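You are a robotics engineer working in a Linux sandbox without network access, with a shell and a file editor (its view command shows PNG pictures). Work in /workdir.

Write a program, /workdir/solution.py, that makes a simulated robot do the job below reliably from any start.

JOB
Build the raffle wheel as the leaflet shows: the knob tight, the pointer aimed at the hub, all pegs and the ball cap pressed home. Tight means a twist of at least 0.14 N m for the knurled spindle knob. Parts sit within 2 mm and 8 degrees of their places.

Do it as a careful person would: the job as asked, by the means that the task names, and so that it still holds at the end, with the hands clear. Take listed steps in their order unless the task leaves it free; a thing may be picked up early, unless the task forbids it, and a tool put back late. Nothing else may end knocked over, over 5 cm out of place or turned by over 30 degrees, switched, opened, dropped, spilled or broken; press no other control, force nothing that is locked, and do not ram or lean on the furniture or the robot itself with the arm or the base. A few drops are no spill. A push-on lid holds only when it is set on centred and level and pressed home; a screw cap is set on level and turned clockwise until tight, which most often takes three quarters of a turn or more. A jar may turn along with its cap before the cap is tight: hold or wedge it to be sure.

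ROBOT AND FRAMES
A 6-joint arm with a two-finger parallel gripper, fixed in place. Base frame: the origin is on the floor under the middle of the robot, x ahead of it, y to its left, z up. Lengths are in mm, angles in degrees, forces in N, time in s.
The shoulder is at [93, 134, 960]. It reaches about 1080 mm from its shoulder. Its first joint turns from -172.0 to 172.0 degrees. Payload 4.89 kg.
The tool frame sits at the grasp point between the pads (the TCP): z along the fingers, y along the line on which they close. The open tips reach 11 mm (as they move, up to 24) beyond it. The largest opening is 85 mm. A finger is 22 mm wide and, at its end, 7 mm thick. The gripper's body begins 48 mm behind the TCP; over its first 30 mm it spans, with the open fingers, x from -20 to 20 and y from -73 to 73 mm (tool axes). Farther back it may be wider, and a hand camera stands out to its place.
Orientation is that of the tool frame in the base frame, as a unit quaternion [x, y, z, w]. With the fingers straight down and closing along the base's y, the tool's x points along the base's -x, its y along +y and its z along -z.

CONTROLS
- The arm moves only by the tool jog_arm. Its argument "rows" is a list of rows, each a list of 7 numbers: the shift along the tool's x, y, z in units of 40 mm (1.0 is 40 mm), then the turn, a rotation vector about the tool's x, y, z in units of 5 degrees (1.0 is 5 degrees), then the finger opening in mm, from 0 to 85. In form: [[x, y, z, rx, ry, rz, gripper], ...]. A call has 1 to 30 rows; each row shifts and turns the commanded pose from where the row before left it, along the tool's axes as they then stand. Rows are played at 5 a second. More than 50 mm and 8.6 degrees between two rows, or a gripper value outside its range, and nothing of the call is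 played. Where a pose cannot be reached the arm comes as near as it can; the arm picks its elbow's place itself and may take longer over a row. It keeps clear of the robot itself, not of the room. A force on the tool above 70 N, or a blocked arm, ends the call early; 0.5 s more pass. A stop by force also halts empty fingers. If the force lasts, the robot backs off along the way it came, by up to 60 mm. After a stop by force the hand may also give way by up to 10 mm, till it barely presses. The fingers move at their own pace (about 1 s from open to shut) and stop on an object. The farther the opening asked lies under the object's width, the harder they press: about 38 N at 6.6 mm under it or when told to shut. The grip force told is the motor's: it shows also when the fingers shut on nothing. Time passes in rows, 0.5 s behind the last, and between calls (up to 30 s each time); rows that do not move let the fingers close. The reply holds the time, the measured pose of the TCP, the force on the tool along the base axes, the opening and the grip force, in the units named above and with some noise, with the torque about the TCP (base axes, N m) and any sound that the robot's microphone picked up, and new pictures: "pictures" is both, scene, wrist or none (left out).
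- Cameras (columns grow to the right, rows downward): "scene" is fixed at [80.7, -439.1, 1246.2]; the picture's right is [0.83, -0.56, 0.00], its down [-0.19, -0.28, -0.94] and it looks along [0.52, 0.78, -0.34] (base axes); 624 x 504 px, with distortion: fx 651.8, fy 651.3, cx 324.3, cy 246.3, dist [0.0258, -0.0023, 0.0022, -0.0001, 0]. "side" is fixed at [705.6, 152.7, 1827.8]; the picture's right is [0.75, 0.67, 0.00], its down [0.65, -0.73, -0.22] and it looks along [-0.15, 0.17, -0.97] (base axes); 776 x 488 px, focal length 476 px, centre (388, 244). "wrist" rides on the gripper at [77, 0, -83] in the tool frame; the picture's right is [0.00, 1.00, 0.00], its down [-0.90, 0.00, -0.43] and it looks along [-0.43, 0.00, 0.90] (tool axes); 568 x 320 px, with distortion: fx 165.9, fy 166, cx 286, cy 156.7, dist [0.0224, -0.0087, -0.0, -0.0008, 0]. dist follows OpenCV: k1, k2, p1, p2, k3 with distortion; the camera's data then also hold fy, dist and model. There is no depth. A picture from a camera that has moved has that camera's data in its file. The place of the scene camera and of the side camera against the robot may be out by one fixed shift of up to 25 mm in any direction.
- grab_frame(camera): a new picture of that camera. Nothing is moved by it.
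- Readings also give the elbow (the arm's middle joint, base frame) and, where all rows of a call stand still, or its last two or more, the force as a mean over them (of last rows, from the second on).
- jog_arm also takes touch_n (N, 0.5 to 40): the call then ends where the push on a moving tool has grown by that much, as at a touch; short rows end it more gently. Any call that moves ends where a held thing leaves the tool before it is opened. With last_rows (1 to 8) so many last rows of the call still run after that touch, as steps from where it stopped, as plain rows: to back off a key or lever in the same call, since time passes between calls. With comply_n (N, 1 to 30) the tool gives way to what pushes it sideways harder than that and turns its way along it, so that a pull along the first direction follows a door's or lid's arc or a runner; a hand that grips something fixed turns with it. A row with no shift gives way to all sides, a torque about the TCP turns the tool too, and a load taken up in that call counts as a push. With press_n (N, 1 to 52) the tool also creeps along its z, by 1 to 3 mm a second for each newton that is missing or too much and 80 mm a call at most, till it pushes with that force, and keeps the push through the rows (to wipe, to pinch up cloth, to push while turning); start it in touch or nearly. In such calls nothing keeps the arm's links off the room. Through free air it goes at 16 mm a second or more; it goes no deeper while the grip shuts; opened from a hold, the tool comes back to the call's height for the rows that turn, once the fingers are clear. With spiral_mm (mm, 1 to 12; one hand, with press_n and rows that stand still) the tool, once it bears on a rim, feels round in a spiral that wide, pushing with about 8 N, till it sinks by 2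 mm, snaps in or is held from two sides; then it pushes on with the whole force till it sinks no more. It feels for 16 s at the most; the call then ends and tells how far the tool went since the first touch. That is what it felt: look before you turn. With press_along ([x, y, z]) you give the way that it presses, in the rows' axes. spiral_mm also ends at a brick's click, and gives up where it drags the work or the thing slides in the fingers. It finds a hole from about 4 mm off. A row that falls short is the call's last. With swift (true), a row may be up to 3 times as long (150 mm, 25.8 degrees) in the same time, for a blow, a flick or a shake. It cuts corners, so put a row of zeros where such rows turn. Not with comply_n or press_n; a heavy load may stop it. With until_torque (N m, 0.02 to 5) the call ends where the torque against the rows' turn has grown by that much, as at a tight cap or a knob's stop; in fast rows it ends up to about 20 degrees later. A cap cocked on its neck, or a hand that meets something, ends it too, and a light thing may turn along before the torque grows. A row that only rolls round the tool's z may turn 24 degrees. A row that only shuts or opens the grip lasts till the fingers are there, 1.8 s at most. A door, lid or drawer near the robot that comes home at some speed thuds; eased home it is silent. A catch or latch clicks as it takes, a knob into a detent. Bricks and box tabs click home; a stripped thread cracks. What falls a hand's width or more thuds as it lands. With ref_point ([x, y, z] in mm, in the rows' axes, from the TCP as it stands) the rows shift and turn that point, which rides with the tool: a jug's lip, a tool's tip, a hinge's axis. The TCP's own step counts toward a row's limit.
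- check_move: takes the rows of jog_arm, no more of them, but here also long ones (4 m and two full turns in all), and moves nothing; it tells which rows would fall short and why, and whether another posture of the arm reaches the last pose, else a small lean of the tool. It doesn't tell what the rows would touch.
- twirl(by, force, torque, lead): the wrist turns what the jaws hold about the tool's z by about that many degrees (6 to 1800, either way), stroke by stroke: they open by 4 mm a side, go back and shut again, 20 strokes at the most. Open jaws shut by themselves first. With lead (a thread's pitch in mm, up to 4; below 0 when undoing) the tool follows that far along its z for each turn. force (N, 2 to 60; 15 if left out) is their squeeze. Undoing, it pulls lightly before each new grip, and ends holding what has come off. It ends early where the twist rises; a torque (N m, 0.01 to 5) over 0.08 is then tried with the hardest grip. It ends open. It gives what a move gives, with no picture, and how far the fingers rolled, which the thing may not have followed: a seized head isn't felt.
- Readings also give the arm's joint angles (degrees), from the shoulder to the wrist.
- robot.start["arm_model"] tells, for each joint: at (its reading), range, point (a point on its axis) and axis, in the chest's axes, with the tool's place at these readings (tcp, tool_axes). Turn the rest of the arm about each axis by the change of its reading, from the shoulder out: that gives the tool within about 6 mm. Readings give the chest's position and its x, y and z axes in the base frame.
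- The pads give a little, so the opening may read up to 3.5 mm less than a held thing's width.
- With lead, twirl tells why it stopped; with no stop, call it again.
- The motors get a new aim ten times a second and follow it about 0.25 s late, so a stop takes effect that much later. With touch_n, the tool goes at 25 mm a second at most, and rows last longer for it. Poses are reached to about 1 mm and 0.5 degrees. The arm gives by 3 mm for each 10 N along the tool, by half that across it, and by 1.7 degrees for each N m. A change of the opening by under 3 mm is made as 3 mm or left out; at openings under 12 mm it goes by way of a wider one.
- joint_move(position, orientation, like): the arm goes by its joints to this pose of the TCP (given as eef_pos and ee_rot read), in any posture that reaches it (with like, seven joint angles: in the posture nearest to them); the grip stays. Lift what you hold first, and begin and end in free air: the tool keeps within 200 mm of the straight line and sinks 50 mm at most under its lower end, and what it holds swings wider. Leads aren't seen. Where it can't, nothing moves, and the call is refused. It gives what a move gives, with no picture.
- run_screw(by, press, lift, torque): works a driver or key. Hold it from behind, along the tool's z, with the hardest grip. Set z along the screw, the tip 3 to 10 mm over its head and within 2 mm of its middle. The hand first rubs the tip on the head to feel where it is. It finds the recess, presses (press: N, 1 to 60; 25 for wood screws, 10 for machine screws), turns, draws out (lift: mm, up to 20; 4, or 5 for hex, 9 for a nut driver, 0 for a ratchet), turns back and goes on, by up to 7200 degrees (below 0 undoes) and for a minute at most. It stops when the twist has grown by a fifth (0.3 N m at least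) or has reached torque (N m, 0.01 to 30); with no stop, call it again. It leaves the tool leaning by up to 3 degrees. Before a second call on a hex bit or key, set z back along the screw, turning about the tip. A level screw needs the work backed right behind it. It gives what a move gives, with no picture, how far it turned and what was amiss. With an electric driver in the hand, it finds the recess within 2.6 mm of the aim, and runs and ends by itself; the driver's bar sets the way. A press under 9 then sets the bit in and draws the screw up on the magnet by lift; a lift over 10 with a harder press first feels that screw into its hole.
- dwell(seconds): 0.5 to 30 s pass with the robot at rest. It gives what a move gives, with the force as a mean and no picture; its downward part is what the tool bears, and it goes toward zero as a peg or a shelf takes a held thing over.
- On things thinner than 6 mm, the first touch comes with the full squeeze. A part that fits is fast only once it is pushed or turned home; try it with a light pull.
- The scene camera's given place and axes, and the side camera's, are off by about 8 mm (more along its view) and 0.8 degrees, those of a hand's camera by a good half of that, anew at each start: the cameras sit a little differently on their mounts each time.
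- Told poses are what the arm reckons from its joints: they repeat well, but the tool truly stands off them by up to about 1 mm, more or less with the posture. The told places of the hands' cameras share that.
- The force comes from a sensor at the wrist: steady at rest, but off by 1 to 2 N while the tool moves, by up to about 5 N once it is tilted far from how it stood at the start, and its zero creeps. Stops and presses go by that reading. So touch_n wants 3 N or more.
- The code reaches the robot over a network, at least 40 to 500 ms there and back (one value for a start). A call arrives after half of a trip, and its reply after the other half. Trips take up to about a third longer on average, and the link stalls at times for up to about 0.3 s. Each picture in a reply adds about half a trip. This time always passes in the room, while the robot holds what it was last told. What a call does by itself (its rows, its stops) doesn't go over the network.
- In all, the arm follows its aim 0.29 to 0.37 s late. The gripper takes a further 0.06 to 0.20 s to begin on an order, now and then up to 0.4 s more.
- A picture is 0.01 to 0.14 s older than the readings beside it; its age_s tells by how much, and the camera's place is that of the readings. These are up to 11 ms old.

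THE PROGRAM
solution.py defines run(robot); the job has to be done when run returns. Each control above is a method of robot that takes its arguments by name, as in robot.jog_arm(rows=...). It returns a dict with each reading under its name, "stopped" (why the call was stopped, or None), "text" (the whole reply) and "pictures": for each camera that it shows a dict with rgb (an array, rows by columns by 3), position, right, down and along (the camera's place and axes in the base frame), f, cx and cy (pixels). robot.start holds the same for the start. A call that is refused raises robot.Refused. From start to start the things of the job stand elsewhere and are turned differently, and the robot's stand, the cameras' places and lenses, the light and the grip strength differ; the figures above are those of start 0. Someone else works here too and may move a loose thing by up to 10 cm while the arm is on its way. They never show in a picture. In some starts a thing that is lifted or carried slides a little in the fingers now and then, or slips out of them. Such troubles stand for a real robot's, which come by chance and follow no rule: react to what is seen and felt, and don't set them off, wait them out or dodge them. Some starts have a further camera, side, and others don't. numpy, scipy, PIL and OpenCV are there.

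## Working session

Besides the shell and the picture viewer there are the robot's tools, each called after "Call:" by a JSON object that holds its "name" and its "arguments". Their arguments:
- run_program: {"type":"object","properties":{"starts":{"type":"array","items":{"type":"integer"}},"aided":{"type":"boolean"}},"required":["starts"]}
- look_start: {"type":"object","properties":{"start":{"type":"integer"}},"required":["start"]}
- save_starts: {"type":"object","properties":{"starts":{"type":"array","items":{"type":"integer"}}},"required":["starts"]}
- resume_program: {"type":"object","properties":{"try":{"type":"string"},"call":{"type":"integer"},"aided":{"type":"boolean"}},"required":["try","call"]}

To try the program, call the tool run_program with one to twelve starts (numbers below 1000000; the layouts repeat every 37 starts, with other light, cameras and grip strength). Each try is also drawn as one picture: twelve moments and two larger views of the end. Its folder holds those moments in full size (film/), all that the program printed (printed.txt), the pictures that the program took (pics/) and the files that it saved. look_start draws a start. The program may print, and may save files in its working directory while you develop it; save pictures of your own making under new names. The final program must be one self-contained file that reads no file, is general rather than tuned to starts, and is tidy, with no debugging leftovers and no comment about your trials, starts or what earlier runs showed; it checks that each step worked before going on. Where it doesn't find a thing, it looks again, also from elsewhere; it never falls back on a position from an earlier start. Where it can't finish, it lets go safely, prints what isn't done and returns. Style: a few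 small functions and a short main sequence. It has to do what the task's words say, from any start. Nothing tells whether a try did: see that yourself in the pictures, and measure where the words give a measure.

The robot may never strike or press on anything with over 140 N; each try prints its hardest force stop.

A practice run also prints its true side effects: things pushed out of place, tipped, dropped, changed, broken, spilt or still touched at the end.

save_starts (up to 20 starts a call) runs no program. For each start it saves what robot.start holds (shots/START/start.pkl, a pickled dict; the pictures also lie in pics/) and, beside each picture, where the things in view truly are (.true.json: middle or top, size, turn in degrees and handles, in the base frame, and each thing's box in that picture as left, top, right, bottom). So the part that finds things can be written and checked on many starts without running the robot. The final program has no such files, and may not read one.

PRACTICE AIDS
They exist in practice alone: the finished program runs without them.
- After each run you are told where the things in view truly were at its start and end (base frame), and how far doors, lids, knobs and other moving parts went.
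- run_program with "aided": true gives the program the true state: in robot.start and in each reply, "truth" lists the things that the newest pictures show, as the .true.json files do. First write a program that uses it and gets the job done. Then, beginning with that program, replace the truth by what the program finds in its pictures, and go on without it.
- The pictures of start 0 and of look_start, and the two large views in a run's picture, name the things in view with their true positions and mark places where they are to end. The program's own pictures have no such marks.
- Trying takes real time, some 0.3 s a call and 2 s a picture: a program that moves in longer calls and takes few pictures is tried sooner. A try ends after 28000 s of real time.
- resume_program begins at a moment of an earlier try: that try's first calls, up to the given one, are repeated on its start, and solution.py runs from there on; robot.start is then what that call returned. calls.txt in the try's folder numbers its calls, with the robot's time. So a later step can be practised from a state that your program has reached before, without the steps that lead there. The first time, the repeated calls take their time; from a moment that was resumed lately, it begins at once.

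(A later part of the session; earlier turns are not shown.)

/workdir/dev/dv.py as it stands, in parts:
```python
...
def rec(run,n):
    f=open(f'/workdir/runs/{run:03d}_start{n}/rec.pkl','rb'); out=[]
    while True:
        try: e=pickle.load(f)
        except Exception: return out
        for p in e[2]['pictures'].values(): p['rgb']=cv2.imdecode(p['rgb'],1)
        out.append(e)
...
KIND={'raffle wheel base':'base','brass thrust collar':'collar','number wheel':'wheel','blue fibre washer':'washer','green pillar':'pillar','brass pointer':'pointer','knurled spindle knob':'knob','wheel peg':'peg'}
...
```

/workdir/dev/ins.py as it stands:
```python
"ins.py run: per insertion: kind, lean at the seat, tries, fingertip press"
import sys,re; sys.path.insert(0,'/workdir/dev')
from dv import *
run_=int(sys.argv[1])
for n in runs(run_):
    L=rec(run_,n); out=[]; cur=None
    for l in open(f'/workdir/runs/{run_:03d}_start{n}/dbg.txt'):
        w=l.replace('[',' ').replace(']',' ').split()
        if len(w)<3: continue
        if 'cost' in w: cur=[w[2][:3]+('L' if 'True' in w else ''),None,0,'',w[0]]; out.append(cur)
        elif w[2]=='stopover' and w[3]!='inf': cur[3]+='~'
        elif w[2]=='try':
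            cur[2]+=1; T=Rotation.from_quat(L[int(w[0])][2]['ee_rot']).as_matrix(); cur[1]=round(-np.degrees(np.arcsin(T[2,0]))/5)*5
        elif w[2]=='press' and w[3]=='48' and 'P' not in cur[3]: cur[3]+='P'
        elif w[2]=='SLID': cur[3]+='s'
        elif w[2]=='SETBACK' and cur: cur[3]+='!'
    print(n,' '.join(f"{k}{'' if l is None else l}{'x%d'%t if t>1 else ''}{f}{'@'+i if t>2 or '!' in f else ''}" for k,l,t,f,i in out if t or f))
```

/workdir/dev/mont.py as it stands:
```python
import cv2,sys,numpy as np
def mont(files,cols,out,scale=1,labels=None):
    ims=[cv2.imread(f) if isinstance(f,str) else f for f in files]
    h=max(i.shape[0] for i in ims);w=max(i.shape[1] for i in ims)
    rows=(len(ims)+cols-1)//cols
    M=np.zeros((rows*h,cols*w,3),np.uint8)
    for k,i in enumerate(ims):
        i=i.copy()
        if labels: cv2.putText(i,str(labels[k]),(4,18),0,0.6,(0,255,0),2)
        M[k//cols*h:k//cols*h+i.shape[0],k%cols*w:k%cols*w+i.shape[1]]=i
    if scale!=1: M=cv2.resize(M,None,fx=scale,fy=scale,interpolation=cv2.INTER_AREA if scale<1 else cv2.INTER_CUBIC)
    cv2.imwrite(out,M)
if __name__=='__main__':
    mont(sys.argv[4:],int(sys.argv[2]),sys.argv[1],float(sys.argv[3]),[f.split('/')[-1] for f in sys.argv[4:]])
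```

Call:
{"name": "run_program", "arguments": {"starts": [119,122,124,140,146,151,155,158,162,177,178,180], "aided": true}}

```text
start 119: the program ran to its end; ended at 320 s after 173 calls; force stops 0; side effects: none; picture: runs/020_start119/film.png
truly, at the start (base frame, mm): raffle wheel base middle [388.0, 371.0, 790.0], turned 98.0 degrees; brass thrust collar middle [802.0, 397.0, 755.0], turned 153.0 degrees; number wheel middle [82.0, 386.0, 766.0], turned -95.0 degrees; blue fibre washer middle [611.0, 399.0, 752.0], turned -96.0 degrees; green pillar middle [821.0, 474.0, 765.0], turned 155.0 degrees; brass pointer middle [714.0, 347.0, 755.0], turned -19.0 degrees; knurled spindle knob middle [708.0, 258.0, 760.0], turned -132.0 degrees; wheel peg middle [571.0, 469.0, 756.0], turned -105.0 degrees; wheel peg middle [651.0, 367.0, 756.0], turned 85.0 degrees; wheel peg middle [713.0, 459.0, 772.0], turned 0.0 degrees; wheel peg middle [759.0, 459.0, 772.0], turned 0.0 degrees; wheel peg middle [621.0, 505.0, 772.0], turned 0.0 degrees; wheel peg middle [667.0, 505.0, 772.0], turned 0.0 degrees; wheel peg middle [713.0, 505.0, 772.0], turned 0.0 degrees; wheel peg middle [759.0, 505.0, 772.0], turned 0.0 degrees; wheel peg middle [591.0, 552.0, 756.0], turned 157.0 degrees
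truly, at the end (base frame, mm): raffle wheel base middle [388.0, 371.0, 790.0], turned 98.0 degrees; brass thrust collar middle [802.0, 397.0, 755.0], turned 153.0 degrees; number wheel middle [82.0, 386.0, 766.0], turned -95.0 degrees; blue fibre washer middle [611.0, 399.0, 752.0], turned -96.0 degrees; green pillar middle [821.0, 474.0, 765.0], turned 155.0 degrees; brass pointer middle [714.0, 347.0, 755.0], turned -19.0 degrees; knurled spindle knob middle [711.0, 259.0, 760.0], turned 137.0 degrees; wheel peg middle [571.0, 469.0, 756.0], turned -105.0 degrees; wheel peg middle [651.0, 367.0, 756.0], turned 85.0 degrees; wheel peg middle [713.0, 459.0, 772.0], turned 0.0 degrees; wheel peg middle [759.0, 459.0, 772.0], turned 0.0 degrees; wheel peg middle [621.0, 505.0, 772.0], turned 0.0 degrees; wheel peg middle [667.0, 505.0, 772.0], turned 0.0 degrees; wheel peg middle [713.0, 505.0, 772.0], turned 0.0 degrees; wheel peg middle [759.0, 505.0, 772.0], turned 0.0 degrees; wheel peg middle [591.0, 552.0, 756.0], turned 157.0 degrees
DELIVERED 312.1
The raffle wheel is built.
cpu 82

start 122: the program ran to its end; ended at 352 s after 176 calls; force stops 0; side effects: none; picture: runs/020_start122/film.png
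truly, at the start (base frame, mm): raffle wheel base middle [506.0, 435.0, 790.0], turned -1.0 degrees; brass thrust collar middle [615.0, 242.0, 755.0], turned 4.0 degrees; number wheel middle [163.0, 407.0, 766.0], turned -58.0 degrees; blue fibre washer middle [554.0, 257.0, 752.0], turned -66.0 degrees; green pillar middle [697.0, 408.0, 765.0], turned 15.0 degrees; brass pointer middle [868.0, 389.0, 755.0], turned 122.0 degrees; knurled spindle knob middle [854.0, 246.0, 760.0], turned -61.0 degrees; wheel peg middle [765.0, 374.0, 756.0], turned 174.0 degrees; wheel peg middle [767.0, 459.0, 772.0], turned 0.0 degrees; wheel peg middle [794.0, 300.0, 756.0], turned -2.0 degrees; wheel peg middle [996.0, 386.0, 756.0], turned -34.0 degrees; wheel peg middle [721.0, 505.0, 772.0], turned 0.0 degrees; wheel peg middle [767.0, 505.0, 772.0], turned 0.0 degrees; wheel peg middle [813.0, 505.0, 772.0], turned 0.0 degrees; wheel peg middle [954.0, 485.0, 756.0], turned 42.0 degrees; wheel peg middle [721.0, 551.0, 772.0], turned 0.0 degrees
truly, at the end (base frame, mm): raffle wheel base middle [506.0, 435.0, 790.0], turned -1.0 degrees; brass thrust collar middle [615.0, 242.0, 755.0], turned 4.0 degrees; number wheel middle [163.0, 407.0, 766.0], turned -58.0 degrees; blue fibre washer middle [554.0, 257.0, 752.0], turned -66.0 degrees; green pillar middle [698.0, 409.0, 765.0], turned 135.0 degrees; brass pointer middle [868.0, 389.0, 755.0], turned 122.0 degrees; knurled spindle knob middle [854.0, 246.0, 760.0], turned -61.0 degrees; wheel peg middle [765.0, 374.0, 756.0], turned 174.0 degrees; wheel peg middle [767.0, 459.0, 772.0], turned 0.0 degrees; wheel peg middle [794.0, 300.0, 756.0], turned -2.0 degrees; wheel peg middle [996.0, 386.0, 756.0], turned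 -34.0 degrees; wheel peg middle [721.0, 505.0, 772.0], turned 0.0 degrees; wheel peg middle [767.0, 505.0, 772.0], turned 0.0 degrees; wheel peg middle [813.0, 505.0, 772.0], turned 0.0 degrees; wheel peg middle [954.0, 485.0, 756.0], turned 42.0 degrees; wheel peg middle [721.0, 551.0, 772.0], turned 0.0 degrees
DELIVERED 342.8
The raffle wheel is built.
cpu 73

start 124: the program ran to its end; ended at 621 s after 322 calls; force stops 0; side effects: none; picture: runs/020_start124/film.png
truly, at the start (base frame, mm): raffle wheel base middle [453.0, 432.0, 790.0], turned -1.0 degrees; brass thrust collar middle [720.0, 303.0, 755.0], turned 0.0 degrees; number wheel middle [100.0, 429.0, 766.0], turned 3.0 degrees; blue fibre washer middle [524.0, 249.0, 752.0], turned -33.0 degrees; green pillar middle [676.0, 253.0, 765.0], turned 135.0 degrees; brass pointer middle [716.0, 364.0, 755.0], turned 20.0 degrees; knurled spindle knob middle [840.0, 275.0, 760.0], turned -83.0 degrees; wheel peg middle [688.0, 421.0, 756.0], turned -77.0 degrees; wheel peg middle [787.0, 410.0, 756.0], turned -178.0 degrees; wheel peg middle [763.0, 459.0, 772.0], turned 0.0 degrees; wheel peg middle [865.0, 467.0, 756.0], turned -91.0 degrees; wheel peg middle [641.0, 518.0, 756.0], turned 62.0 degrees; wheel peg middle [717.0, 505.0, 772.0], turned 0.0 degrees; wheel peg middle [763.0, 505.0, 772.0], turned 0.0 degrees; wheel peg middle [809.0, 505.0, 772.0], turned 0.0 degrees; wheel peg middle [671.0, 551.0, 772.0], turned 0.0 degrees
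truly, at the end (base frame, mm): raffle wheel base middle [453.0, 432.0, 790.0], turned -1.0 degrees; brass thrust collar middle [427.0, 432.0, 776.0], turned 45.0 degrees; number wheel middle [428.0, 432.0, 797.0], turned 3.0 degrees; blue fibre washer middle [428.0, 432.0, 815.0], turned -25.0 degrees; green pillar middle [577.0, 430.0, 786.0], turned 179.0 degrees; brass pointer middle [716.0, 364.0, 755.0], turned 20.0 degrees; knurled spindle knob middle [428.0, 432.0, 829.0], turned -54.0 degrees; wheel peg middle [688.0, 421.0, 756.0], turned -77.0 degrees; wheel peg middle [787.0, 410.0, 756.0], turned -178.0 degrees; wheel peg middle [763.0, 459.0, 772.0], turned 0.0 degrees; wheel peg middle [865.0, 467.0, 756.0], turned -91.0 degrees; wheel peg middle [641.0, 518.0, 756.0], turned 62.0 degrees; wheel peg middle [494.0, 504.0, 801.0], turned 19.0 degrees; wheel peg middle [524.0, 411.0, 801.0], turned 32.0 degrees; wheel peg middle [521.0, 462.0, 801.0], turned 32.0 degrees; wheel peg middle [671.0, 551.0, 772.0], turned 0.0 degrees
the wheel is not where it was
the wheel is not where it was
Traceback (most recent call last):
  File "solution.py", line 1543, in run
    _run(R)
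    ~~~~^^^
  File "solution.py", line 1500, in run
    advance(arm, bench, 'pointer'); advance(arm, bench, 'cap')
    ~~~~~~~^^^^^^^^^^^^^^^^^^^^^^^
  File "solution.py", line 1399, in advance
    make_room_for_pointer(arm, bench)
    ~~~~~~~~~~~~~~~~~~~~~^^^^^^^^^^^^
  File "solution.py", line 1379, in make_room_for_pointer
    refresh(bench, [look_at(arm, bench, wheel.middle)], wheel, ROCKING)
    ~~~~~~~^^^^^^^^^^^^^^^^^^^^^^^^^^^^^^^^^^^^^^^^^^^^^^^^^^^^^^^^^^^^
  File "solution.py", line 1101, in refresh
    raise Setback(f"the {thing.kind} is not where it was")
<run_path>.Setback: the wheel is not where it was
cpu 48

start 140: the program ran to its end; ended at 738 s after 356 calls; force stops 1, the hardest at 70 N; side effects: none; picture: runs/020_start140/film.png
truly, at the start (base frame, mm): raffle wheel base middle [500.0, 431.0, 790.0], turned -2.0 degrees; brass thrust collar middle [886.0, 309.0, 755.0], turned 172.0 degrees; number wheel middle [148.0, 364.0, 766.0], turned -77.0 degrees; blue fibre washer middle [948.0, 513.0, 752.0], turned -140.0 degrees; green pillar middle [694.0, 264.0, 765.0], turned 160.0 degrees; brass pointer middle [810.0, 363.0, 755.0], turned 16.0 degrees; knurled spindle knob middle [745.0, 279.0, 760.0], turned 92.0 degrees; wheel peg middle [733.0, 350.0, 756.0], turned -180.0 degrees; wheel peg middle [767.0, 459.0, 772.0], turned 0.0 degrees; wheel peg middle [750.0, 398.0, 756.0], turned -45.0 degrees; wheel peg middle [886.0, 367.0, 756.0], turned 163.0 degrees; wheel peg middle [721.0, 505.0, 772.0], turned 0.0 degrees; wheel peg middle [767.0, 505.0, 772.0], turned 0.0 degrees; wheel peg middle [813.0, 505.0, 772.0], turned 0.0 degrees; wheel peg middle [931.0, 497.0, 757.0], turned -77.0 degrees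; wheel peg middle [684.0, 537.0, 756.0], turned -88.0 degrees
truly, at the end (base frame, mm): raffle wheel base middle [500.0, 431.0, 790.0], turned -2.0 degrees; brass thrust collar middle [886.0, 309.0, 755.0], turned 172.0 degrees; number wheel middle [148.0, 364.0, 766.0], turned -77.0 degrees; blue fibre washer middle [948.0, 513.0, 752.0], turned -140.0 degrees; green pillar middle [694.0, 264.0, 765.0], turned 160.0 degrees; brass pointer middle [810.0, 363.0, 755.0], turned 16.0 degrees; knurled spindle knob middle [798.0, 285.0, 760.0], turned 30.0 degrees; wheel peg middle [733.0, 350.0, 756.0], turned -180.0 degrees; wheel peg middle [767.0, 459.0, 772.0], turned 0.0 degrees; wheel peg middle [750.0, 398.0, 756.0], turned -45.0 degrees; wheel peg middle [886.0, 367.0, 756.0], turned 163.0 degrees; wheel peg middle [721.0, 505.0, 772.0], turned 0.0 degrees; wheel peg middle [767.0, 505.0, 772.0], turned 0.0 degrees; wheel peg middle [813.0, 505.0, 772.0], turned 0.0 degrees; wheel peg middle [931.0, 497.0, 757.0], turned -77.0 degrees; wheel peg middle [684.0, 537.0, 756.0], turned -88.0 degrees
Setback: there was no room to grip the knob
Setback: there was no room to grip the knob
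DELIVERED 729.5
The raffle wheel is built.
cpu 173

start 146: the program ran to its end; ended at 340 s after 166 calls; force stops 0; side effects: none; picture: runs/020_start146/film.png
truly, at the start (base frame, mm): raffle wheel base middle [500.0, 440.0, 790.0], turned 0.0 degrees; brass thrust collar middle [939.0, 286.0, 755.0], turned 16.0 degrees; number wheel middle [114.0, 378.0, 766.0], turned 105.0 degrees; blue fibre washer middle [484.0, 257.0, 752.0], turned -71.0 degrees; green pillar middle [620.0, 253.0, 765.0], turned 141.0 degrees; brass pointer middle [848.0, 355.0, 755.0], turned 37.0 degrees; knurled spindle knob middle [797.0, 258.0, 760.0], turned -72.0 degrees; wheel peg middle [721.0, 459.0, 772.0], turned 0.0 degrees; wheel peg middle [784.0, 388.0, 756.0], turned -66.0 degrees; wheel peg middle [848.0, 414.0, 756.0], turned -93.0 degrees; wheel peg middle [962.0, 489.0, 756.0], turned 12.0 degrees; wheel peg middle [691.0, 534.0, 756.0], turned 91.0 degrees; wheel peg middle [767.0, 505.0, 772.0], turned 0.0 degrees; wheel peg middle [813.0, 505.0, 772.0], turned 0.0 degrees; wheel peg middle [976.0, 413.0, 756.0], turned 40.0 degrees; wheel peg middle [721.0, 551.0, 772.0], turned 0.0 degrees
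truly, at the end (base frame, mm): raffle wheel base middle [500.0, 440.0, 790.0], turned 0.0 degrees; brass thrust collar middle [939.0, 286.0, 755.0], turned 16.0 degrees; number wheel middle [114.0, 378.0, 766.0], turned 105.0 degrees; blue fibre washer middle [484.0, 257.0, 752.0], turned -71.0 degrees; green pillar middle [620.0, 253.0, 765.0], turned 141.0 degrees; brass pointer middle [848.0, 355.0, 755.0], turned 37.0 degrees; knurled spindle knob middle [797.0, 258.0, 760.0], turned -72.0 degrees; wheel peg middle [721.0, 459.0, 772.0], turned 0.0 degrees; wheel peg middle [784.0, 388.0, 756.0], turned -66.0 degrees; wheel peg middle [848.0, 414.0, 756.0], turned -93.0 degrees; wheel peg middle [962.0, 489.0, 756.0], turned 12.0 degrees; wheel peg middle [691.0, 534.0, 756.0], turned 91.0 degrees; wheel peg middle [767.0, 505.0, 772.0], turned 0.0 degrees; wheel peg middle [813.0, 505.0, 772.0], turned 0.0 degrees; wheel peg middle [976.0, 413.0, 756.0], turned 40.0 degrees; wheel peg middle [721.0, 551.0, 772.0], turned 0.0 degrees
DELIVERED 330.0
The raffle wheel is built.
cpu 73

start 151: the program ran to its end; ended at 2191 s after 1065 calls; force stops 0; side effects: none; picture: runs/020_start151/film.png
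truly, at the start (base frame, mm): raffle wheel base middle [600.0, -490.0, 790.0], turned 180.0 degrees; brass thrust collar middle [455.0, -300.0, 755.0], turned 136.0 degrees; number wheel middle [900.0, -418.0, 766.0], turned 171.0 degrees; blue fibre washer middle [597.0, -289.0, 752.0], turned -162.0 degrees; green pillar middle [713.0, -329.0, 765.0], turned 0.0 degrees; brass pointer middle [344.0, -324.0, 755.0], turned -35.0 degrees; knurled spindle knob middle [266.0, -350.0, 760.0], turned -137.0 degrees; wheel peg middle [398.0, -473.0, 756.0], turned -18.0 degrees; wheel peg middle [333.0, -509.0, 772.0], turned -180.0 degrees; wheel peg middle [287.0, -509.0, 772.0], turned -180.0 degrees; wheel peg middle [251.0, -414.0, 756.0], turned -31.0 degrees; wheel peg middle [379.0, -555.0, 772.0], turned -180.0 degrees; wheel peg middle [333.0, -555.0, 772.0], turned -180.0 degrees; wheel peg middle [287.0, -555.0, 772.0], turned -180.0 degrees; wheel peg middle [241.0, -555.0, 772.0], turned -180.0 degrees; wheel peg middle [420.0, -580.0, 756.0], turned -95.0 degrees
truly, at the end (base frame, mm): raffle wheel base middle [600.0, -485.0, 790.0], turned -179.0 degrees; brass thrust collar middle [626.0, -485.0, 776.0], turned 81.0 degrees; number wheel middle [625.0, -485.0, 797.0], turned -178.0 degrees; blue fibre washer middle [625.0, -485.0, 815.0], turned -178.0 degrees; green pillar middle [475.0, -486.0, 786.0], turned 1.0 degrees; brass pointer middle [487.0, -486.0, 806.0], turned -179.0 degrees; knurled spindle knob middle [625.0, -485.0, 829.0], turned -102.0 degrees; wheel peg middle [692.0, -413.0, 801.0], turned 77.0 degrees; wheel peg middle [647.0, -389.0, 801.0], turned -132.0 degrees; wheel peg middle [596.0, -391.0, 801.0], turned -161.0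 degrees; wheel peg middle [721.0, -507.0, 801.0], turned 92.0 degrees; wheel peg middle [654.0, -578.0, 801.0], turned 167.0 degrees; wheel peg middle [530.0, -463.0, 801.0], turned -162.0 degrees; wheel peg middle [603.0, -580.0, 801.0], turned 167.0 degrees; wheel peg middle [719.0, -456.0, 801.0], turned -177.0 degrees; wheel peg middle [697.0, -551.0, 801.0], turned -160.0 degrees
Setback: the peg did not go home
The raffle wheel is built.
cpu 105

start 155: the program ran to its end; ended at 1061 s after 479 calls; force stops 0; side effects: none; picture: runs/020_start155/film.png
truly, at the start (base frame, mm): raffle wheel base middle [400.0, 440.0, 790.0], turned 0.0 degrees; brass thrust collar middle [686.0, 352.0, 755.0], turned 77.0 degrees; number wheel middle [97.0, 398.0, 766.0], turned 9.0 degrees; blue fibre washer middle [433.0, 240.0, 752.0], turned -167.0 degrees; green pillar middle [830.0, 426.0, 765.0], turned -180.0 degrees; brass pointer middle [616.0, 354.0, 755.0], turned 25.0 degrees; knurled spindle knob middle [628.0, 276.0, 760.0], turned 66.0 degrees; wheel peg middle [587.0, 454.0, 756.0], turned 93.0 degrees; wheel peg middle [667.0, 459.0, 772.0], turned 0.0 degrees; wheel peg middle [613.0, 413.0, 756.0], turned -178.0 degrees; wheel peg middle [777.0, 391.0, 756.0], turned -112.0 degrees; wheel peg middle [621.0, 505.0, 772.0], turned 0.0 degrees; wheel peg middle [667.0, 505.0, 772.0], turned 0.0 degrees; wheel peg middle [713.0, 505.0, 772.0], turned 0.0 degrees; wheel peg middle [834.0, 480.0, 756.0], turned -15.0 degrees; wheel peg middle [588.0, 545.0, 756.0], turned -51.0 degrees
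truly, at the end (base frame, mm): raffle wheel base middle [397.0, 430.0, 790.0], turned -23.0 degrees; brass thrust collar middle [374.0, 440.0, 776.0], turned 98.0 degrees; number wheel middle [374.0, 440.0, 797.0], turned -22.0 degrees; blue fibre washer middle [374.0, 440.0, 815.0], turned 175.0 degrees; green pillar middle [830.0, 426.0, 765.0], turned -180.0 degrees; brass pointer middle [633.0, 357.0, 755.0], turned 62.0 degrees; knurled spindle knob middle [374.0, 440.0, 831.0], turned 73.0 degrees; wheel peg middle [628.0, 446.0, 756.0], turned -2.0 degrees; wheel peg middle [698.0, 458.0, 772.0], turned -1.0 degrees; wheel peg middle [642.0, 409.0, 756.0], turned -86.0 degrees; wheel peg middle [777.0, 391.0, 756.0], turned -112.0 degrees; wheel peg middle [654.0, 505.0, 772.0], turned -3.0 degrees; wheel peg middle [700.0, 504.0, 772.0], turned -5.0 degrees; wheel peg middle [745.0, 503.0, 772.0], turned -1.0 degrees; wheel peg middle [834.0, 480.0, 756.0], turned -15.0 degrees; wheel peg middle [625.0, 549.0, 756.0], turned 178.0 degrees
Setback: the knob did not get tight
Setback: the base is not where it was
Setback: the base is not where it was
Setback: the base is not where it was
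Setback: the base is not where it was
Setback: the base is not where it was
Not done: knob, peg, peg, peg, peg, peg, peg, peg, peg, peg, peg, peg, peg, pillar, pointer, cap
cpu 169

start 158: the program ran to its end; ended at 2812 s after 1906 calls; force stops 4, the hardest at 74 N; side effects: none; picture: runs/020_start158/film.png
truly, at the start (base frame, mm): raffle wheel base middle [379.0, 485.0, 790.0], turned -1.0 degrees; brass thrust collar middle [598.0, 383.0, 755.0], turned -89.0 degrees; number wheel middle [69.0, 450.0, 766.0], turned -11.0 degrees; blue fibre washer middle [850.0, 572.0, 752.0], turned -2.0 degrees; green pillar middle [441.0, 325.0, 765.0], turned -151.0 degrees; brass pointer middle [721.0, 368.0, 755.0], turned 12.0 degrees; knurled spindle knob middle [795.0, 387.0, 760.0], turned -129.0 degrees; wheel peg middle [599.0, 473.0, 756.0], turned -158.0 degrees; wheel peg middle [568.0, 343.0, 756.0], turned 173.0 degrees; wheel peg middle [675.0, 424.0, 756.0], turned 147.0 degrees; wheel peg middle [719.0, 453.0, 756.0], turned -97.0 degrees; wheel peg middle [621.0, 555.0, 772.0], turned 0.0 degrees; wheel peg middle [667.0, 555.0, 772.0], turned 0.0 degrees; wheel peg middle [713.0, 555.0, 772.0], turned 0.0 degrees; wheel peg middle [841.0, 500.0, 756.0], turned 170.0 degrees; wheel peg middle [621.0, 601.0, 772.0], turned 0.0 degrees
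truly, at the end (base frame, mm): raffle wheel base middle [379.0, 486.0, 790.0], turned -1.0 degrees; brass thrust collar middle [354.0, 486.0, 776.0], turned -82.0 degrees; number wheel middle [354.0, 486.0, 797.0], turned -32.0 degrees; blue fibre washer middle [354.0, 486.0, 815.0], turned 66.0 degrees; green pillar middle [504.0, 484.0, 786.0], turned 179.0 degrees; brass pointer middle [493.0, 484.0, 806.0], turned -1.0 degrees; knurled spindle knob middle [354.0, 486.0, 829.0], turned -154.0 degrees; wheel peg middle [331.0, 582.0, 801.0], turned -167.0 degrees; wheel peg middle [260.0, 514.0, 801.0], turned 177.0 degrees; wheel peg middle [283.0, 419.0, 801.0], turned 142.0 degrees; wheel peg middle [421.0, 415.0, 801.0], turned -76.0 degrees; wheel peg middle [377.0, 391.0, 801.0], turned -17.0 degrees; wheel peg middle [259.0, 464.0, 801.0], turned -45.0 degrees; wheel peg middle [449.0, 509.0, 802.0], turned 14.0 degrees; wheel peg middle [382.0, 580.0, 801.0], turned -31.0 degrees; wheel peg middle [287.0, 557.0, 801.0], turned -17.0 degrees
Setback: stopped in row 10: the held thing left the tool; the commanded pose is now the measured one
Setback: the collar did not come along
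Could not lay the part down: stopped in row 1: the force on the tool passed its limit at 70 N (the readings are from after the stop); the commanded pose is now the measured one
Setback: stopped in row 4: the held thing left the tool; the commanded pose is now the measured one
Setback: stopped in row 5: the held thing left the tool; the commanded pose is now the measured one
Setback: the cap did not snap home
Setback: the cap did not go home
Setback: the cap did not go home
Setback: the cap did not go home
Setback: the cap did not go home
Setback: the cap did not go home
Not done: cap
cpu 305

start 162: the program ran to its end; ended at 1107 s after 462 calls; force stops 0; side effects: none; picture: runs/020_start162/film.png
truly, at the start (base frame, mm): raffle wheel base middle [400.0, 440.0, 790.0], turned 0.0 degrees; brass thrust collar middle [622.0, 257.0, 755.0], turned -150.0 degrees; number wheel middle [84.0, 383.0, 766.0], turned 15.0 degrees; blue fibre washer middle [882.0, 522.0, 752.0], turned 10.0 degrees; green pillar middle [552.0, 265.0, 765.0], turned -140.0 degrees; brass pointer middle [770.0, 361.0, 755.0], turned 10.0 degrees; knurled spindle knob middle [662.0, 349.0, 760.0], turned -131.0 degrees; wheel peg middle [592.0, 406.0, 756.0], turned 166.0 degrees; wheel peg middle [670.0, 407.0, 756.0], turned -165.0 degrees; wheel peg middle [713.0, 459.0, 772.0], turned 0.0 degrees; wheel peg middle [852.0, 442.0, 756.0], turned -180.0 degrees; wheel peg middle [621.0, 505.0, 772.0], turned 0.0 degrees; wheel peg middle [667.0, 505.0, 772.0], turned 0.0 degrees; wheel peg middle [713.0, 505.0, 772.0], turned 0.0 degrees; wheel peg middle [805.0, 439.0, 756.0], turned -58.0 degrees; wheel peg middle [621.0, 551.0, 772.0], turned 0.0 degrees
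truly, at the end (base frame, mm): raffle wheel base middle [400.0, 447.0, 790.0], turned 5.0 degrees; brass thrust collar middle [376.0, 445.0, 776.0], turned -86.0 degrees; number wheel middle [376.0, 445.0, 797.0], turned 4.0 degrees; blue fibre washer middle [376.0, 445.0, 815.0], turned -4.0 degrees; green pillar middle [554.0, 258.0, 765.0], turned -152.0 degrees; brass pointer middle [770.0, 361.0, 755.0], turned 10.0 degrees; knurled spindle knob middle [376.0, 445.0, 831.0], turned 155.0 degrees; wheel peg middle [621.0, 405.0, 756.0], turned 75.0 degrees; wheel peg middle [670.0, 407.0, 756.0], turned -165.0 degrees; wheel peg middle [721.0, 460.0, 772.0], turned -3.0 degrees; wheel peg middle [852.0, 442.0, 756.0], turned -180.0 degrees; wheel peg middle [631.0, 510.0, 772.0], turned -3.0 degrees; wheel peg middle [677.0, 508.0, 772.0], turned -3.0 degrees; wheel peg middle [723.0, 505.0, 772.0], turned -3.0 degrees; wheel peg middle [805.0, 439.0, 756.0], turned -58.0 degrees; wheel peg middle [634.0, 556.0, 772.0], turned -3.0 degrees
Setback: the knob did not get tight
Setback: the base is not where it was
Setback: the knob did not get tight
Setback: the base is not where it was
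Setback: the base is not where it was
Setback: the knob did not come along
Not done: knob, peg, peg, peg, peg, peg, peg, peg, peg, peg, peg, peg, peg, pillar, pointer, cap
cpu 164

start 177: the program ran to its end; ended at 2050 s after 1268 calls; force stops 0; side effects: none; picture: runs/020_start177/film.png
truly, at the start (base frame, mm): raffle wheel base middle [500.0, 431.0, 790.0], turned -2.0 degrees; brass thrust collar middle [886.0, 309.0, 755.0], turned 172.0 degrees; number wheel middle [148.0, 364.0, 766.0], turned -77.0 degrees; blue fibre washer middle [948.0, 513.0, 752.0], turned -140.0 degrees; green pillar middle [694.0, 264.0, 765.0], turned 160.0 degrees; brass pointer middle [810.0, 363.0, 755.0], turned 16.0 degrees; knurled spindle knob middle [745.0, 279.0, 760.0], turned 92.0 degrees; wheel peg middle [733.0, 350.0, 756.0], turned -180.0 degrees; wheel peg middle [767.0, 459.0, 772.0], turned 0.0 degrees; wheel peg middle [750.0, 398.0, 756.0], turned -45.0 degrees; wheel peg middle [886.0, 367.0, 756.0], turned 163.0 degrees; wheel peg middle [721.0, 505.0, 772.0], turned 0.0 degrees; wheel peg middle [767.0, 505.0, 772.0], turned 0.0 degrees; wheel peg middle [813.0, 505.0, 772.0], turned 0.0 degrees; wheel peg middle [931.0, 497.0, 757.0], turned -77.0 degrees; wheel peg middle [684.0, 537.0, 756.0], turned -88.0 degrees
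truly, at the end (base frame, mm): raffle wheel base middle [500.0, 431.0, 790.0], turned -2.0 degrees; brass thrust collar middle [475.0, 432.0, 776.0], turned -157.0 degrees; number wheel middle [476.0, 433.0, 797.0], turned -119.0 degrees; blue fibre washer middle [476.0, 433.0, 815.0], turned -73.0 degrees; green pillar middle [694.0, 264.0, 765.0], turned 160.0 degrees; brass pointer middle [810.0, 363.0, 755.0], turned 16.0 degrees; knurled spindle knob middle [475.0, 432.0, 829.0], turned 139.0 degrees; wheel peg middle [407.0, 363.0, 801.0], turned 150.0 degrees; wheel peg middle [449.0, 527.0, 801.0], turned 31.0 degrees; wheel peg middle [546.0, 364.0, 801.0], turned -28.0 degrees; wheel peg middle [381.0, 406.0, 801.0], turned 166.0 degrees; wheel peg middle [500.0, 528.0, 801.0], turned 31.0 degrees; wheel peg middle [406.0, 501.0, 801.0], turned 30.0 degrees; wheel peg middle [570.0, 409.0, 801.0], turned 30.0 degrees; wheel peg middle [452.0, 338.0, 801.0], turned 139.0 degrees; wheel peg middle [502.0, 338.0, 801.0], turned -31.0 degrees
Setback: there is no free way for the arm
Setback: stopped in row 18: the held thing left the tool; the commanded pose is now the measured one
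Setback: there was no room to grip the peg
Setback: there was no room to grip the peg
Setback: there was no room to grip the peg
Setback: there was no room to grip the peg
Setback: there was no room to grip the peg
Setback: there was no room to grip the peg
Setback: there was no room to grip the peg
Not done: peg, pillar, pointer, cap
cpu 368

start 178: the program ran to its end; ended at 1032 s after 450 calls; force stops 0; side effects: none; picture: runs/020_start178/film.png
truly, at the start (base frame, mm): raffle wheel base middle [350.0, 540.0, 790.0], turned 0.0 degrees; brass thrust collar middle [829.0, 395.0, 755.0], turned -120.0 degrees; number wheel middle [-22.0, 547.0, 766.0], turned -90.0 degrees; blue fibre washer middle [558.0, 471.0, 752.0], turned -42.0 degrees; green pillar middle [563.0, 377.0, 765.0], turned -143.0 degrees; brass pointer middle [692.0, 481.0, 755.0], turned 98.0 degrees; knurled spindle knob middle [745.0, 489.0, 760.0], turned 2.0 degrees; wheel peg middle [571.0, 559.0, 772.0], turned 0.0 degrees; wheel peg middle [617.0, 559.0, 772.0], turned 0.0 degrees; wheel peg middle [663.0, 559.0, 772.0], turned 0.0 degrees; wheel peg middle [618.0, 436.0, 756.0], turned 75.0 degrees; wheel peg middle [532.0, 591.0, 756.0], turned 14.0 degrees; wheel peg middle [617.0, 605.0, 772.0], turned 0.0 degrees; wheel peg middle [663.0, 605.0, 772.0], turned 0.0 degrees; wheel peg middle [709.0, 605.0, 772.0], turned 0.0 degrees; wheel peg middle [534.0, 623.0, 756.0], turned 124.0 degrees
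truly, at the end (base frame, mm): raffle wheel base middle [347.0, 532.0, 790.0], turned -21.0 degrees; brass thrust collar middle [324.0, 541.0, 776.0], turned -77.0 degrees; number wheel middle [324.0, 541.0, 797.0], turned -111.0 degrees; blue fibre washer middle [324.0, 541.0, 815.0], turned 44.0 degrees; green pillar middle [563.0, 377.0, 765.0], turned -143.0 degrees; brass pointer middle [692.0, 481.0, 755.0], turned 98.0 degrees; knurled spindle knob middle [324.0, 541.0, 832.0], turned -154.0 degrees; wheel peg middle [626.0, 551.0, 772.0], turned 4.0 degrees; wheel peg middle [672.0, 555.0, 772.0], turned 4.0 degrees; wheel peg middle [718.0, 559.0, 772.0], turned 4.0 degrees; wheel peg middle [618.0, 436.0, 756.0], turned 75.0 degrees; wheel peg middle [605.0, 520.0, 756.0], turned -174.0 degrees; wheel peg middle [668.0, 601.0, 772.0], turned 4.0 degrees; wheel peg middle [714.0, 604.0, 772.0], turned 11.0 degrees; wheel peg middle [761.0, 608.0, 772.0], turned 4.0 degrees; wheel peg middle [532.0, 622.0, 756.0], turned -146.0 degrees
Setback: the knob did not get tight
Setback: the base is not where it was
Setback: the base is not where it was
Setback: the base is not where it was
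Setback: the base is not where it was
Setback: the base is not where it was
Not done: knob, peg, peg, peg, peg, peg, peg, peg, peg, peg, peg, peg, peg, pillar, pointer, cap
cpu 160

start 180: the program ran to its end; ended at 2660 s after 1173 calls; force stops 0; side effects: none; picture: runs/020_start180/film.png
truly, at the start (base frame, mm): raffle wheel base middle [700.0, -134.0, 790.0], turned -135.0 degrees; brass thrust collar middle [531.0, -19.0, 755.0], turned -54.0 degrees; number wheel middle [927.0, 151.0, 766.0], turned -148.0 degrees; blue fibre washer middle [462.0, -80.0, 752.0], turned -138.0 degrees; green pillar middle [446.0, -526.0, 765.0], turned -138.0 degrees; brass pointer middle [486.0, -225.0, 755.0], turned 84.0 degrees; knurled spindle knob middle [356.0, -285.0, 760.0], turned 110.0 degrees; wheel peg middle [565.0, -274.0, 756.0], turned 51.0 degrees; wheel peg middle [525.0, -337.0, 772.0], turned -135.0 degrees; wheel peg middle [385.0, -324.0, 756.0], turned 70.0 degrees; wheel peg middle [380.0, -392.0, 756.0], turned 157.0 degrees; wheel peg middle [593.0, -292.0, 756.0], turned 105.0 degrees; wheel peg middle [557.0, -369.0, 772.0], turned -135.0 degrees; wheel peg middle [525.0, -402.0, 772.0], turned -135.0 degrees; wheel peg middle [492.0, -434.0, 772.0], turned -135.0 degrees; wheel peg middle [622.0, -369.0, 772.0], turned -135.0 degrees
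truly, at the end (base frame, mm): raffle wheel base middle [697.0, -132.0, 790.0], turned -147.0 degrees; brass thrust collar middle [718.0, -118.0, 776.0], turned -41.0 degrees; number wheel middle [718.0, -118.0, 797.0], turned 153.0 degrees; blue fibre washer middle [718.0, -118.0, 815.0], turned -117.0 degrees; green pillar middle [446.0, -526.0, 765.0], turned -138.0 degrees; brass pointer middle [464.0, -252.0, 755.0], turned 73.0 degrees; knurled spindle knob middle [718.0, -118.0, 829.0], turned 171.0 degrees; wheel peg middle [578.0, -260.0, 756.0], turned 69.0 degrees; wheel peg middle [784.0, -46.0, 801.0], turned -72.0 degrees; wheel peg middle [811.0, -88.0, 801.0], turned 105.0 degrees; wheel peg middle [814.0, -139.0, 801.0], turned -101.0 degrees; wheel peg middle [576.0, -312.0, 756.0], turned -127.0 degrees; wheel peg middle [791.0, -184.0, 801.0], turned -103.0 degrees; wheel peg middle [645.0, -53.0, 801.0], turned -118.0 degrees; wheel peg middle [748.0, -212.0, 801.0], turned -72.0 degrees; wheel peg middle [625.0, -148.0, 801.0], turned -103.0 degrees
Setback: the knob did not get tight
Setback: the knob did not come along
Setback: the base is not where it was
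Setback: the knob did not come along
Setback: the wheel is not where it was
Setback: there was no room to grip the peg
Setback: there was no room to grip the peg
Setback: the fingers met something on their way to the peg
Setback: the fingers met something on their way to the peg
Setback: the fingers met something on their way to the peg
Setback: there was no room to grip the peg
Not done: peg, peg, pillar, pointer, cap
cpu 493
```

```bash
cd /workdir; cp -r src dev/src_020; for n in 124 151 155 158 162 177 178 180; do echo == $n; grep -E "twirl" runs/020_start$n/dbg.txt | cut -c1-170; done; cat > /tmp/t5.py <<'E'
import sys; sys.path.insert(0,'/workdir/dev')
from dv import *
for n in (155,162,178,180,151):
  print('==',n); L=rec(20,n)
  for i,e in enumerate(L[:-1]):
    if e[0]=='twirl' or L[i+1][0]=='twirl':
        T={KIND.get(t['name']):t for t in e[2].get('truth') or []}
        print(i,e[0],e[1].get('by'),round(e[2]['time_s']),e[2]['eef_pos'],e[2]['width'],e[2]['force'],[(T[k]['centre'],T[k]['yaw']) for k in('base','knob') if k in T], e[2]['joint angles'][-1])
E
python /tmp/t5.py
```

```text
== 124
[179 324]    twirl None 6.78
[180 378]    twirl None 3.68
[181 443]    twirl the twist at the wrist rose to the torque asked for 1.88
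== 151
[300 682]    twirl None 7.23
[301 738]    twirl None 4.83
[302 802]    twirl the twist at the wrist rose to the torque asked for 2.54
== 155
[166 321]    twirl None 6.92
[167 374]    twirl None 5.53
[168 436]    twirl the twist at the wrist rose to the torque asked for 4.33
== 158
[397 762]    twirl None 6.15
[398 818]    twirl None 3.46
[399 871]    twirl the twist at the wrist rose to the torque asked for 1.86
== 162
[165 343]    twirl None 6.56
[166 398]    twirl None 4.66
[167 460]    twirl the twist at the wrist rose to the torque asked for 3.67
[280 746]    twirl the grip shut on nothing 13.48
[281 748]    twirl the jaws are shut, and hold nothing 13.48
[282 750]    twirl the jaws are shut, and hold nothing 13.48
[283 753]    twirl the jaws are shut, and hold nothing 13.48
[284 755]    twirl the jaws are shut, and hold nothing 13.48
[285 758]    twirl the jaws are shut, and hold nothing 13.48
== 177
[283 518]    twirl None 6.11
[284 574]    twirl None 3.81
[285 637]    twirl the twist at the wrist rose to the torque asked for 2.12
== 178
[155 305]    twirl None 6.47
[156 358]    twirl None 4.97
[157 419]    twirl the twist at the wrist rose to the torque asked for 3.57
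== 180
[168 359]    twirl None 6.06
[169 416]    twirl None 4.36
[170 482]    twirl the twist at the wrist rose to the torque asked for 3.76
[432 1116]    twirl the twist at the wrist rose to the torque asked for 1.78
== 155
165 jog_arm None 268 [374.4, 440.1, 855.1] 29.1 [0.2, 0.1, 0.3] [([400.0, 440.0, 790.0], 0.0), ([375.0, 440.0, 836.0], 79.0)] 39.2
166 twirl 720 321 [375.0, 439.9, 854.0] 44.4 [0.1, 0.1, -0.1] [([400.0, 440.0, 790.0], 0.0), ([375.0, 440.0, 834.0], 78.0)] 39.2
167 twirl 720 374 [374.6, 439.8, 852.6] 44.4 [0.6, 0.6, -0.3] [([400.0, 440.0, 790.0], 0.0), ([375.0, 440.0, 831.0], 76.0)] 39.0
168 twirl 720 436 [374.3, 439.6, 851.4] 44.4 [0.3, 0.1, 0.2] [([400.0, 440.0, 790.0], 0.0), ([375.0, 440.0, 829.0], 86.0)] 28.4
169 twirl -1800 500 [373.7, 439.7, 853.6] 44.4 [0.1, 0.3, 0.3] [([400.0, 440.0, 790.0], 0.0), ([375.0, 440.0, 831.0], 86.0)] -151.6
== 162
164 jog_arm None 298 [375.6, 439.4, 856.3] 29.7 [0.2, -0.6, 0.2] [([400.0, 440.0, 790.0], 0.0), ([375.0, 440.0, 836.0], -143.0)] -94.4
165 twirl 720 343 [375.2, 439.5, 854.4] 44.9 [0.5, 0.2, -1.2] [([400.0, 440.0, 790.0], 0.0), ([375.0, 440.0, 834.0], -146.0)] 85.8
166 twirl 720 398 [374.9, 439.8, 852.5] 44.4 [1.1, -0.7, -1.8] [([400.0, 440.0, 790.0], 0.0), ([375.0, 440.0, 831.0], -150.0)] 85.4
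167 twirl 720 460 [375.1, 439.5, 851.5] 44.4 [0.1, -0.2, -1.0] [([400.0, 440.0, 790.0], 0.0), ([375.0, 440.0, 829.0], -140.0)] 13.7
168 twirl -1800 523 [375.0, 439.5, 853.8] 44.4 [1.0, -1.1, -2.1] [([400.0, 440.0, 790.0], 0.0), ([375.0, 440.0, 831.0], -160.0)] -146.0
279 jog_arm None 727 [370.3, 441.9, 858.0] 29.9 [-0.3, -1.3, -16.3] [([398.0, 443.0, 790.0], 1.0), ([373.0, 443.0, 832.0], -151.0)] 11.4
280 twirl 720 746 [369.5, 441.8, 865.9] 0.0 [0.4, -0.4, -1.7] [([397.0, 443.0, 790.0], 1.0), ([372.0, 443.0, 831.0], 167.0)] -1.4
281 twirl 720 748 [369.5, 441.9, 865.9] 0.0 [0.3, -0.3, -1.6] [([397.0, 443.0, 790.0], 1.0), ([372.0, 443.0, 831.0], 167.0)] -1.4
282 twirl 720 750 [369.5, 441.9, 865.9] 0.0 [0.2, -0.3, -1.7] [([397.0, 443.0, 790.0], 1.0), ([372.0, 443.0, 831.0], 167.0)] -1.4
283 twirl 720 753 [369.5, 441.9, 865.9] 0.0 [0.3, -0.3, -1.8] [([397.0, 443.0, 790.0], 1.0), ([372.0, 443.0, 831.0], 167.0)] -1.4
284 twirl 720 755 [369.5, 441.9, 865.9] 0.0 [0.0, -0.6, -2.1] [([397.0, 443.0, 790.0], 1.0), ([372.0, 443.0, 831.0], 167.0)] -1.4
285 twirl 720 758 [369.5, 441.9, 865.9] 0.0 [-0.1, -0.3, -1.9] [([397.0, 443.0, 790.0], 1.0), ([372.0, 443.0, 831.0], 167.0)] -1.4
== 178
154 jog_arm None 262 [325.2, 539.6, 854.4] 29.2 [-0.8, 0.1, 0.6] [([350.0, 540.0, 790.0], 0.0), ([325.0, 539.0, 836.0], 61.0)] -113.9
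155 twirl 720 305 [324.8, 539.6, 853.2] 44.4 [-0.5, 0.4, -0.2] [([350.0, 540.0, 790.0], 0.0), ([325.0, 539.0, 834.0], 61.0)] 65.6
156 twirl 720 358 [325.3, 539.5, 851.7] 44.4 [-0.6, 0.0, 0.0] [([350.0, 540.0, 790.0], 0.0), ([325.0, 539.0, 831.0], 61.0)] 65.2
157 twirl 720 419 [325.5, 539.2, 850.3] 44.4 [-0.7, 0.5, -0.3] [([350.0, 540.0, 790.0], 0.0), ([325.0, 539.0, 829.0], 65.0)] 0.3
158 twirl -1800 490 [326.1, 539.9, 853.3] 44.4 [-0.8, -0.3, -0.2] [([350.0, 540.0, 790.0], 0.0), ([325.0, 539.0, 832.0], -144.0)] -150.1
== 180
167 jog_arm None 305 [717.5, -117.6, 854.7] 29.9 [-0.1, -0.2, 0.2] [([700.0, -134.0, 790.0], -135.0), ([717.0, -117.0, 836.0], 180.0)] 67.6
168 twirl 720 359 [717.2, -116.3, 852.7] 45.4 [-0.1, -0.3, -0.2] [([700.0, -134.0, 790.0], -135.0), ([717.0, -117.0, 834.0], 180.0)] 67.4
169 twirl 720 416 [717.3, -117.4, 851.0] 45.4 [-0.6, 0.2, -0.4] [([700.0, -134.0, 790.0], -135.0), ([717.0, -117.0, 831.0], 179.0)] 67.2
170 twirl 720 482 [717.0, -117.0, 850.4] 45.4 [-0.4, 0.2, 0.1] [([700.0, -134.0, 790.0], -135.0), ([717.0, -117.0, 829.0], -176.0)] 2.1
171 twirl -1800 550 [716.9, -116.5, 852.9] 45.4 [-0.6, 0.0, 0.2] [([700.0, -134.0, 790.0], -135.0), ([717.0, -117.0, 831.0], 154.0)] -148.8
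431 jog_arm None 1063 [718.3, -118.5, 851.4] 28.8 [-0.8, -0.1, -11.3] [([697.0, -132.0, 790.0], -147.0), ([718.0, -118.0, 831.0], 134.0)] -51.1
432 twirl 720 1116 [718.1, -118.7, 848.7] 44.3 [-0.3, -0.2, 0.3] [([697.0, -132.0, 790.0], -147.0), ([718.0, -118.0, 829.0], 171.0)] 32.7
== 151
299 jog_arm None 627 [624.6, -485.8, 855.5] 30.0 [0.2, 1.4, 0.5] [([600.0, -485.0, 790.0], -179.0), ([625.0, -485.0, 836.0], -106.0)] 82.4
300 twirl 720 682 [625.3, -484.7, 854.2] 45.1 [0.4, -0.1, 0.9] [([600.0, -485.0, 790.0], -179.0), ([625.0, -485.0, 834.0], -105.0)] 82.2
301 twirl 720 738 [626.0, -484.5, 851.8] 45.1 [0.0, 0.0, 0.7] [([600.0, -485.0, 790.0], -179.0), ([625.0, -485.0, 831.0], -105.0)] 81.7
302 twirl 720 802 [625.6, -485.4, 849.5] 45.1 [0.2, -0.3, 0.6] [([600.0, -485.0, 790.0], -179.0), ([625.0, -485.0, 829.0], -102.0)] 18.2
```

```bash
cd /workdir; python dev/ins.py 20 2>&1 | cut -c1-1500
```

```text
119 knoL~
122 pilL~
124 col0 whe0 was0x2 kno-30x5@160 pil0
140 kno~ knoL!@189 knoL!@266 knoL~
146 capL~
151 col0x7@97 whe-15s was0x5@211 kno0 pegL~ pegL-60 pegL~ pegL-45 pegL-60x2 peg-30x10!@434 peg-30 peg-30 peg-30 peg-30 peg-30 peg-30x2 peg-30 peg-30x2 peg-30x2 pil0 poi0 cap-15x2
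155 col0 whe0s was0 kno0!@147 kno!@221 knos!@292 knos!@345 knos!@404 kno!@463
158 col!@72 col!@135 col0 whe!@211 whe0 was-30 kno!@322 kno0 pegL~ pegL-60x4@415 pegL-45 pegL-60 pegL~ pegL-60x2 pegL-45x2 peg-30 peg-30 peg-30 peg-30 peg-30x2 peg-30x2 peg-30 pil0x2s poi0s cap-15!@937 cap-15x10!@1017 cap-15x10!@1205 cap-15x10!@1393 cap-15x10!@1580 cap-15x10!@1768
162 col0 whe0 was-30 kno0!@146 knoss!@208 kno5ss!@261 kno!@325 knos!@384 kno!@449
177 col!@120 col0 whe0 was-30x2 kno0 pegL~ pegL~ pegL-60x5@311 pegL60 pegL-45x4@433 pegL-60x4@513 peg-30x4@588 peg-30 peg-30x6@693 peg-30 peg-30x6@827 peg-30x2 pegL!@979 pegL-60x2 pegL!@1065 pegL!@1105 pegL!@1145 pegL!@1185 pegL!@1225 pegL!@1265
178 col0 whe0 was0 kno0!@136 knos!@204 knos!@263 kno!@322 knos!@375 knos!@434
180 col0 whe0 was0 kno0!@149 kno!@223 kno!@285 kno!@345 kno0 pegL!@434 pegL-60 pegL-60 peg-30x3@566 peg-30 peg-30x5@657 peg-30 peg-30 peg-30 peg-30 peg-30 pegL!@899 pegL!@955 pegL~!@1005 pegL~!@1063 pegL~!@1114 pegL!@1166
```

```bash
cd /workdir; sed -n '/\] cap \[/,+45p' runs/020_start158/dbg.txt | cut -c1-130 | head -75
```

```text
[937 1613] cap [868.8  385.74 761.83] False cost 50.78
[939 1618]   refresh cap 0.91 [ 0.19 -0.94 -0.  ] [-0.  0. -0.]
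[941 1620]   refresh cap 0.85 [ 0.28  0.09 -0.06] [-0. -0. -0.]
[944 1626]   grip 18.8 [1.5, 0.8, 1.0] [0.35 0.38 0.25]
[946 1627]   in hand 0.56 0.66 0.43 [ 0.61  0.   -0.3 ] 0.0
[948 1631]   in hand 0.02 0.13 3.84 [ 2.2  -0.    1.78] 0.0
[948 1631]   pin 0.66 [-1.84  0.31 -0.  ] base 0.69 [-1.17  0.41 -0.  ]
[951 1634]   in hand 0.13 0.16 1.22 [-0.77 -0.   -0.47] -0.0
[954 1638]    aimed [-0.17 -0.3  10.71]
[955 1639]    press 8 8.83 -0.1 
[956 1640]    press 8 5.63 0.3 
[957 1640]    press 8 3.83 0.1 
[958 1642]    press 8 1.73 -0.1 
[959 1642]    press 8 -0.17 -0.7 
[960 1644]    press 8 -1.77 3.5 
[960 1644]    try 0.24 -0.24 True [ 0.12 -0.5  -1.8 ] [0.5, 0.4, 4.7]
[965 1650]    press 8 7.5 -0.3 
[966 1651]    press 8 5.4 0.3 
[967 1652]    press 8 3.5 0.9 
[968 1653]    press 8 1.5 0.5 
[969 1654]    press 8 -0.4 0.4 
[970 1655]    press 8 -3.4 0.2 
[971 1657] SETBACK the cap did not snap home
[989 1678] base [0.68]
[995 1692] base [0.49]
[995 1692] threaded cap 0.32 -0.01 [ 0.2  -0.62  3.53]
[995 1692] wheel [0.74]
[995 1692] rack [0.89]
[1011 1714] standing wheel [0.67 0.69 0.71 0.72 0.72 0.76 0.77 0.79 0.79 0.8  0.81 0.91]
[1011 1714] perched []
[1011 1714] standing rack [-0.23 -0.2  -0.18 -0.17 -0.17 -0.16 -0.16 -0.15 -0.15 -0.13 -0.12 -0.09]
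[1011 1714] collar 0 []
[1011 1714] pointer 0 []
[1011 1714] pillar 0 []
[1011 1714] knob 0 []
[1011 1714] washer 0 []
[1011 1714] cap 1 [0.64 0.58 0.13]
[1017 1734]  examine cap 0.64 [505.93 441.75 782.24] [(0.66, 1.0), (0.55, 0.1)]
[1017 1734] peg 0 []
[1017 1734] cap [507.23 441.5  782.24] False cost 58.63
[1019 1742]   refresh cap 0.88 [-0.47 -0.31  0.  ] [ 0. -0. -0.]
[1021 1745]   refresh cap 0.76 [ 0.15 -0.2   0.04] [ 0.  0. -0.]
[1024 1750]   grip 16.8 [1.0, 0.6, 0.5] [0.78 0.11 0.05]
[1026 1752]   in hand 0.34 0.35 0.23 [ 0.15  0.   -0.49] 0.0
[1028 1754]   in hand 0.44 0.45 0.19 [ 0.12  0.   -0.4 ] 0.0
[1028 1754]   pin 0.6 [ 1.17 -1.53 -0.  ] base 0.81 [-0.   -1.26 -0.  ]
[1205 1966] cap [507.49 442.62 782.24] False cost 59.53
[1207 1970]   refresh cap 0.94 [-0.78  1.49  0.  ] [-0.  0. -0.]
[1209 1972]   refresh cap 0.74 [0.08 0.03 0.06] [-0.  0.  0.]
[1212 1978]   grip 16.8 [1.4, 1.4, 0.8] [ 0.17 -0.73  0.07]
[1214 1979]   in hand 0.01 0.37 2.61 [ 1.75 -0.    0.85] 0.0
[1216 1982]   in hand 0.02 0.61 2.02 [ 1.54 -0.    0.4 ] 0.0
[1216 1982]   pin 0.82 [-0.64  1.06  0.  ] base 0.89 [ 0.35  0.87 -0.  ]
[1219 1985]   in hand 0.0 0.53 1.97 [ 1.5  -0.    0.39] 0.0
[1222 1990]    aimed [ 1.88 -0.38 16.13]
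[1223 1991]    press 8 13.7 -0.6 
[1224 1992]    press 8 12.0 1.4 
[1225 1992]    press 8 11.9 4.7 
[1226 1994]    press 8 11.7 7.8 
[1227 1994]    press 8 11.6 8.5 
[1227 1994]    try -0.77 -1.79 False [ 1.92 -0.13 11.62] [1.1, 1.3, 36.0]
[1229 1996]   in hand 0.35 0.41 2.2 [-1.05  0.   -1.28] 0.0
[1231 1998]   in hand 0.1 0.53 2.08 [-0.92  0.   -1.3 ] 0.0
[1231 1998]   pin 0.7 [ 0.53  0.51 -0.  ] base 0.85 [ 0.85 -0.01 -0.  ]
[1234 2001]   in hand 0.2 0.53 2.11 [-0.91  0.   -1.35] 0.0
[1237 2005]    aimed [ 0.4   0.81 11.79]
[1238 2006]    press 8 11.79 4.6 
[1239 2007]    press 8 11.69 6.4 
[1240 2008]    press 8 11.69 8.6 
[1240 2008]    try 0.75 -0.64 False [ 0.83  0.8  11.7 ] [0.6, 2.1, 12.7]
[1242 2009]   in hand 0.27 0.5 2.12 [-0.97  0.   -1.28] 0.0
[1244 2011]   in hand 0.22 0.54 2.12 [-0.99  0.   -1.26] 0.0
[1244 2011]   pin 0.59 [-0.51 -0.95 -0.  ] base 0.9 [ 0.34 -0.39 -0.  ]
[1247 2014]   in hand 0.26 0.54 2.12 [-0.97  0.   -1.28] 0.0
[1250 2018]    aimed [-0.07 -0.02 11.71]
```

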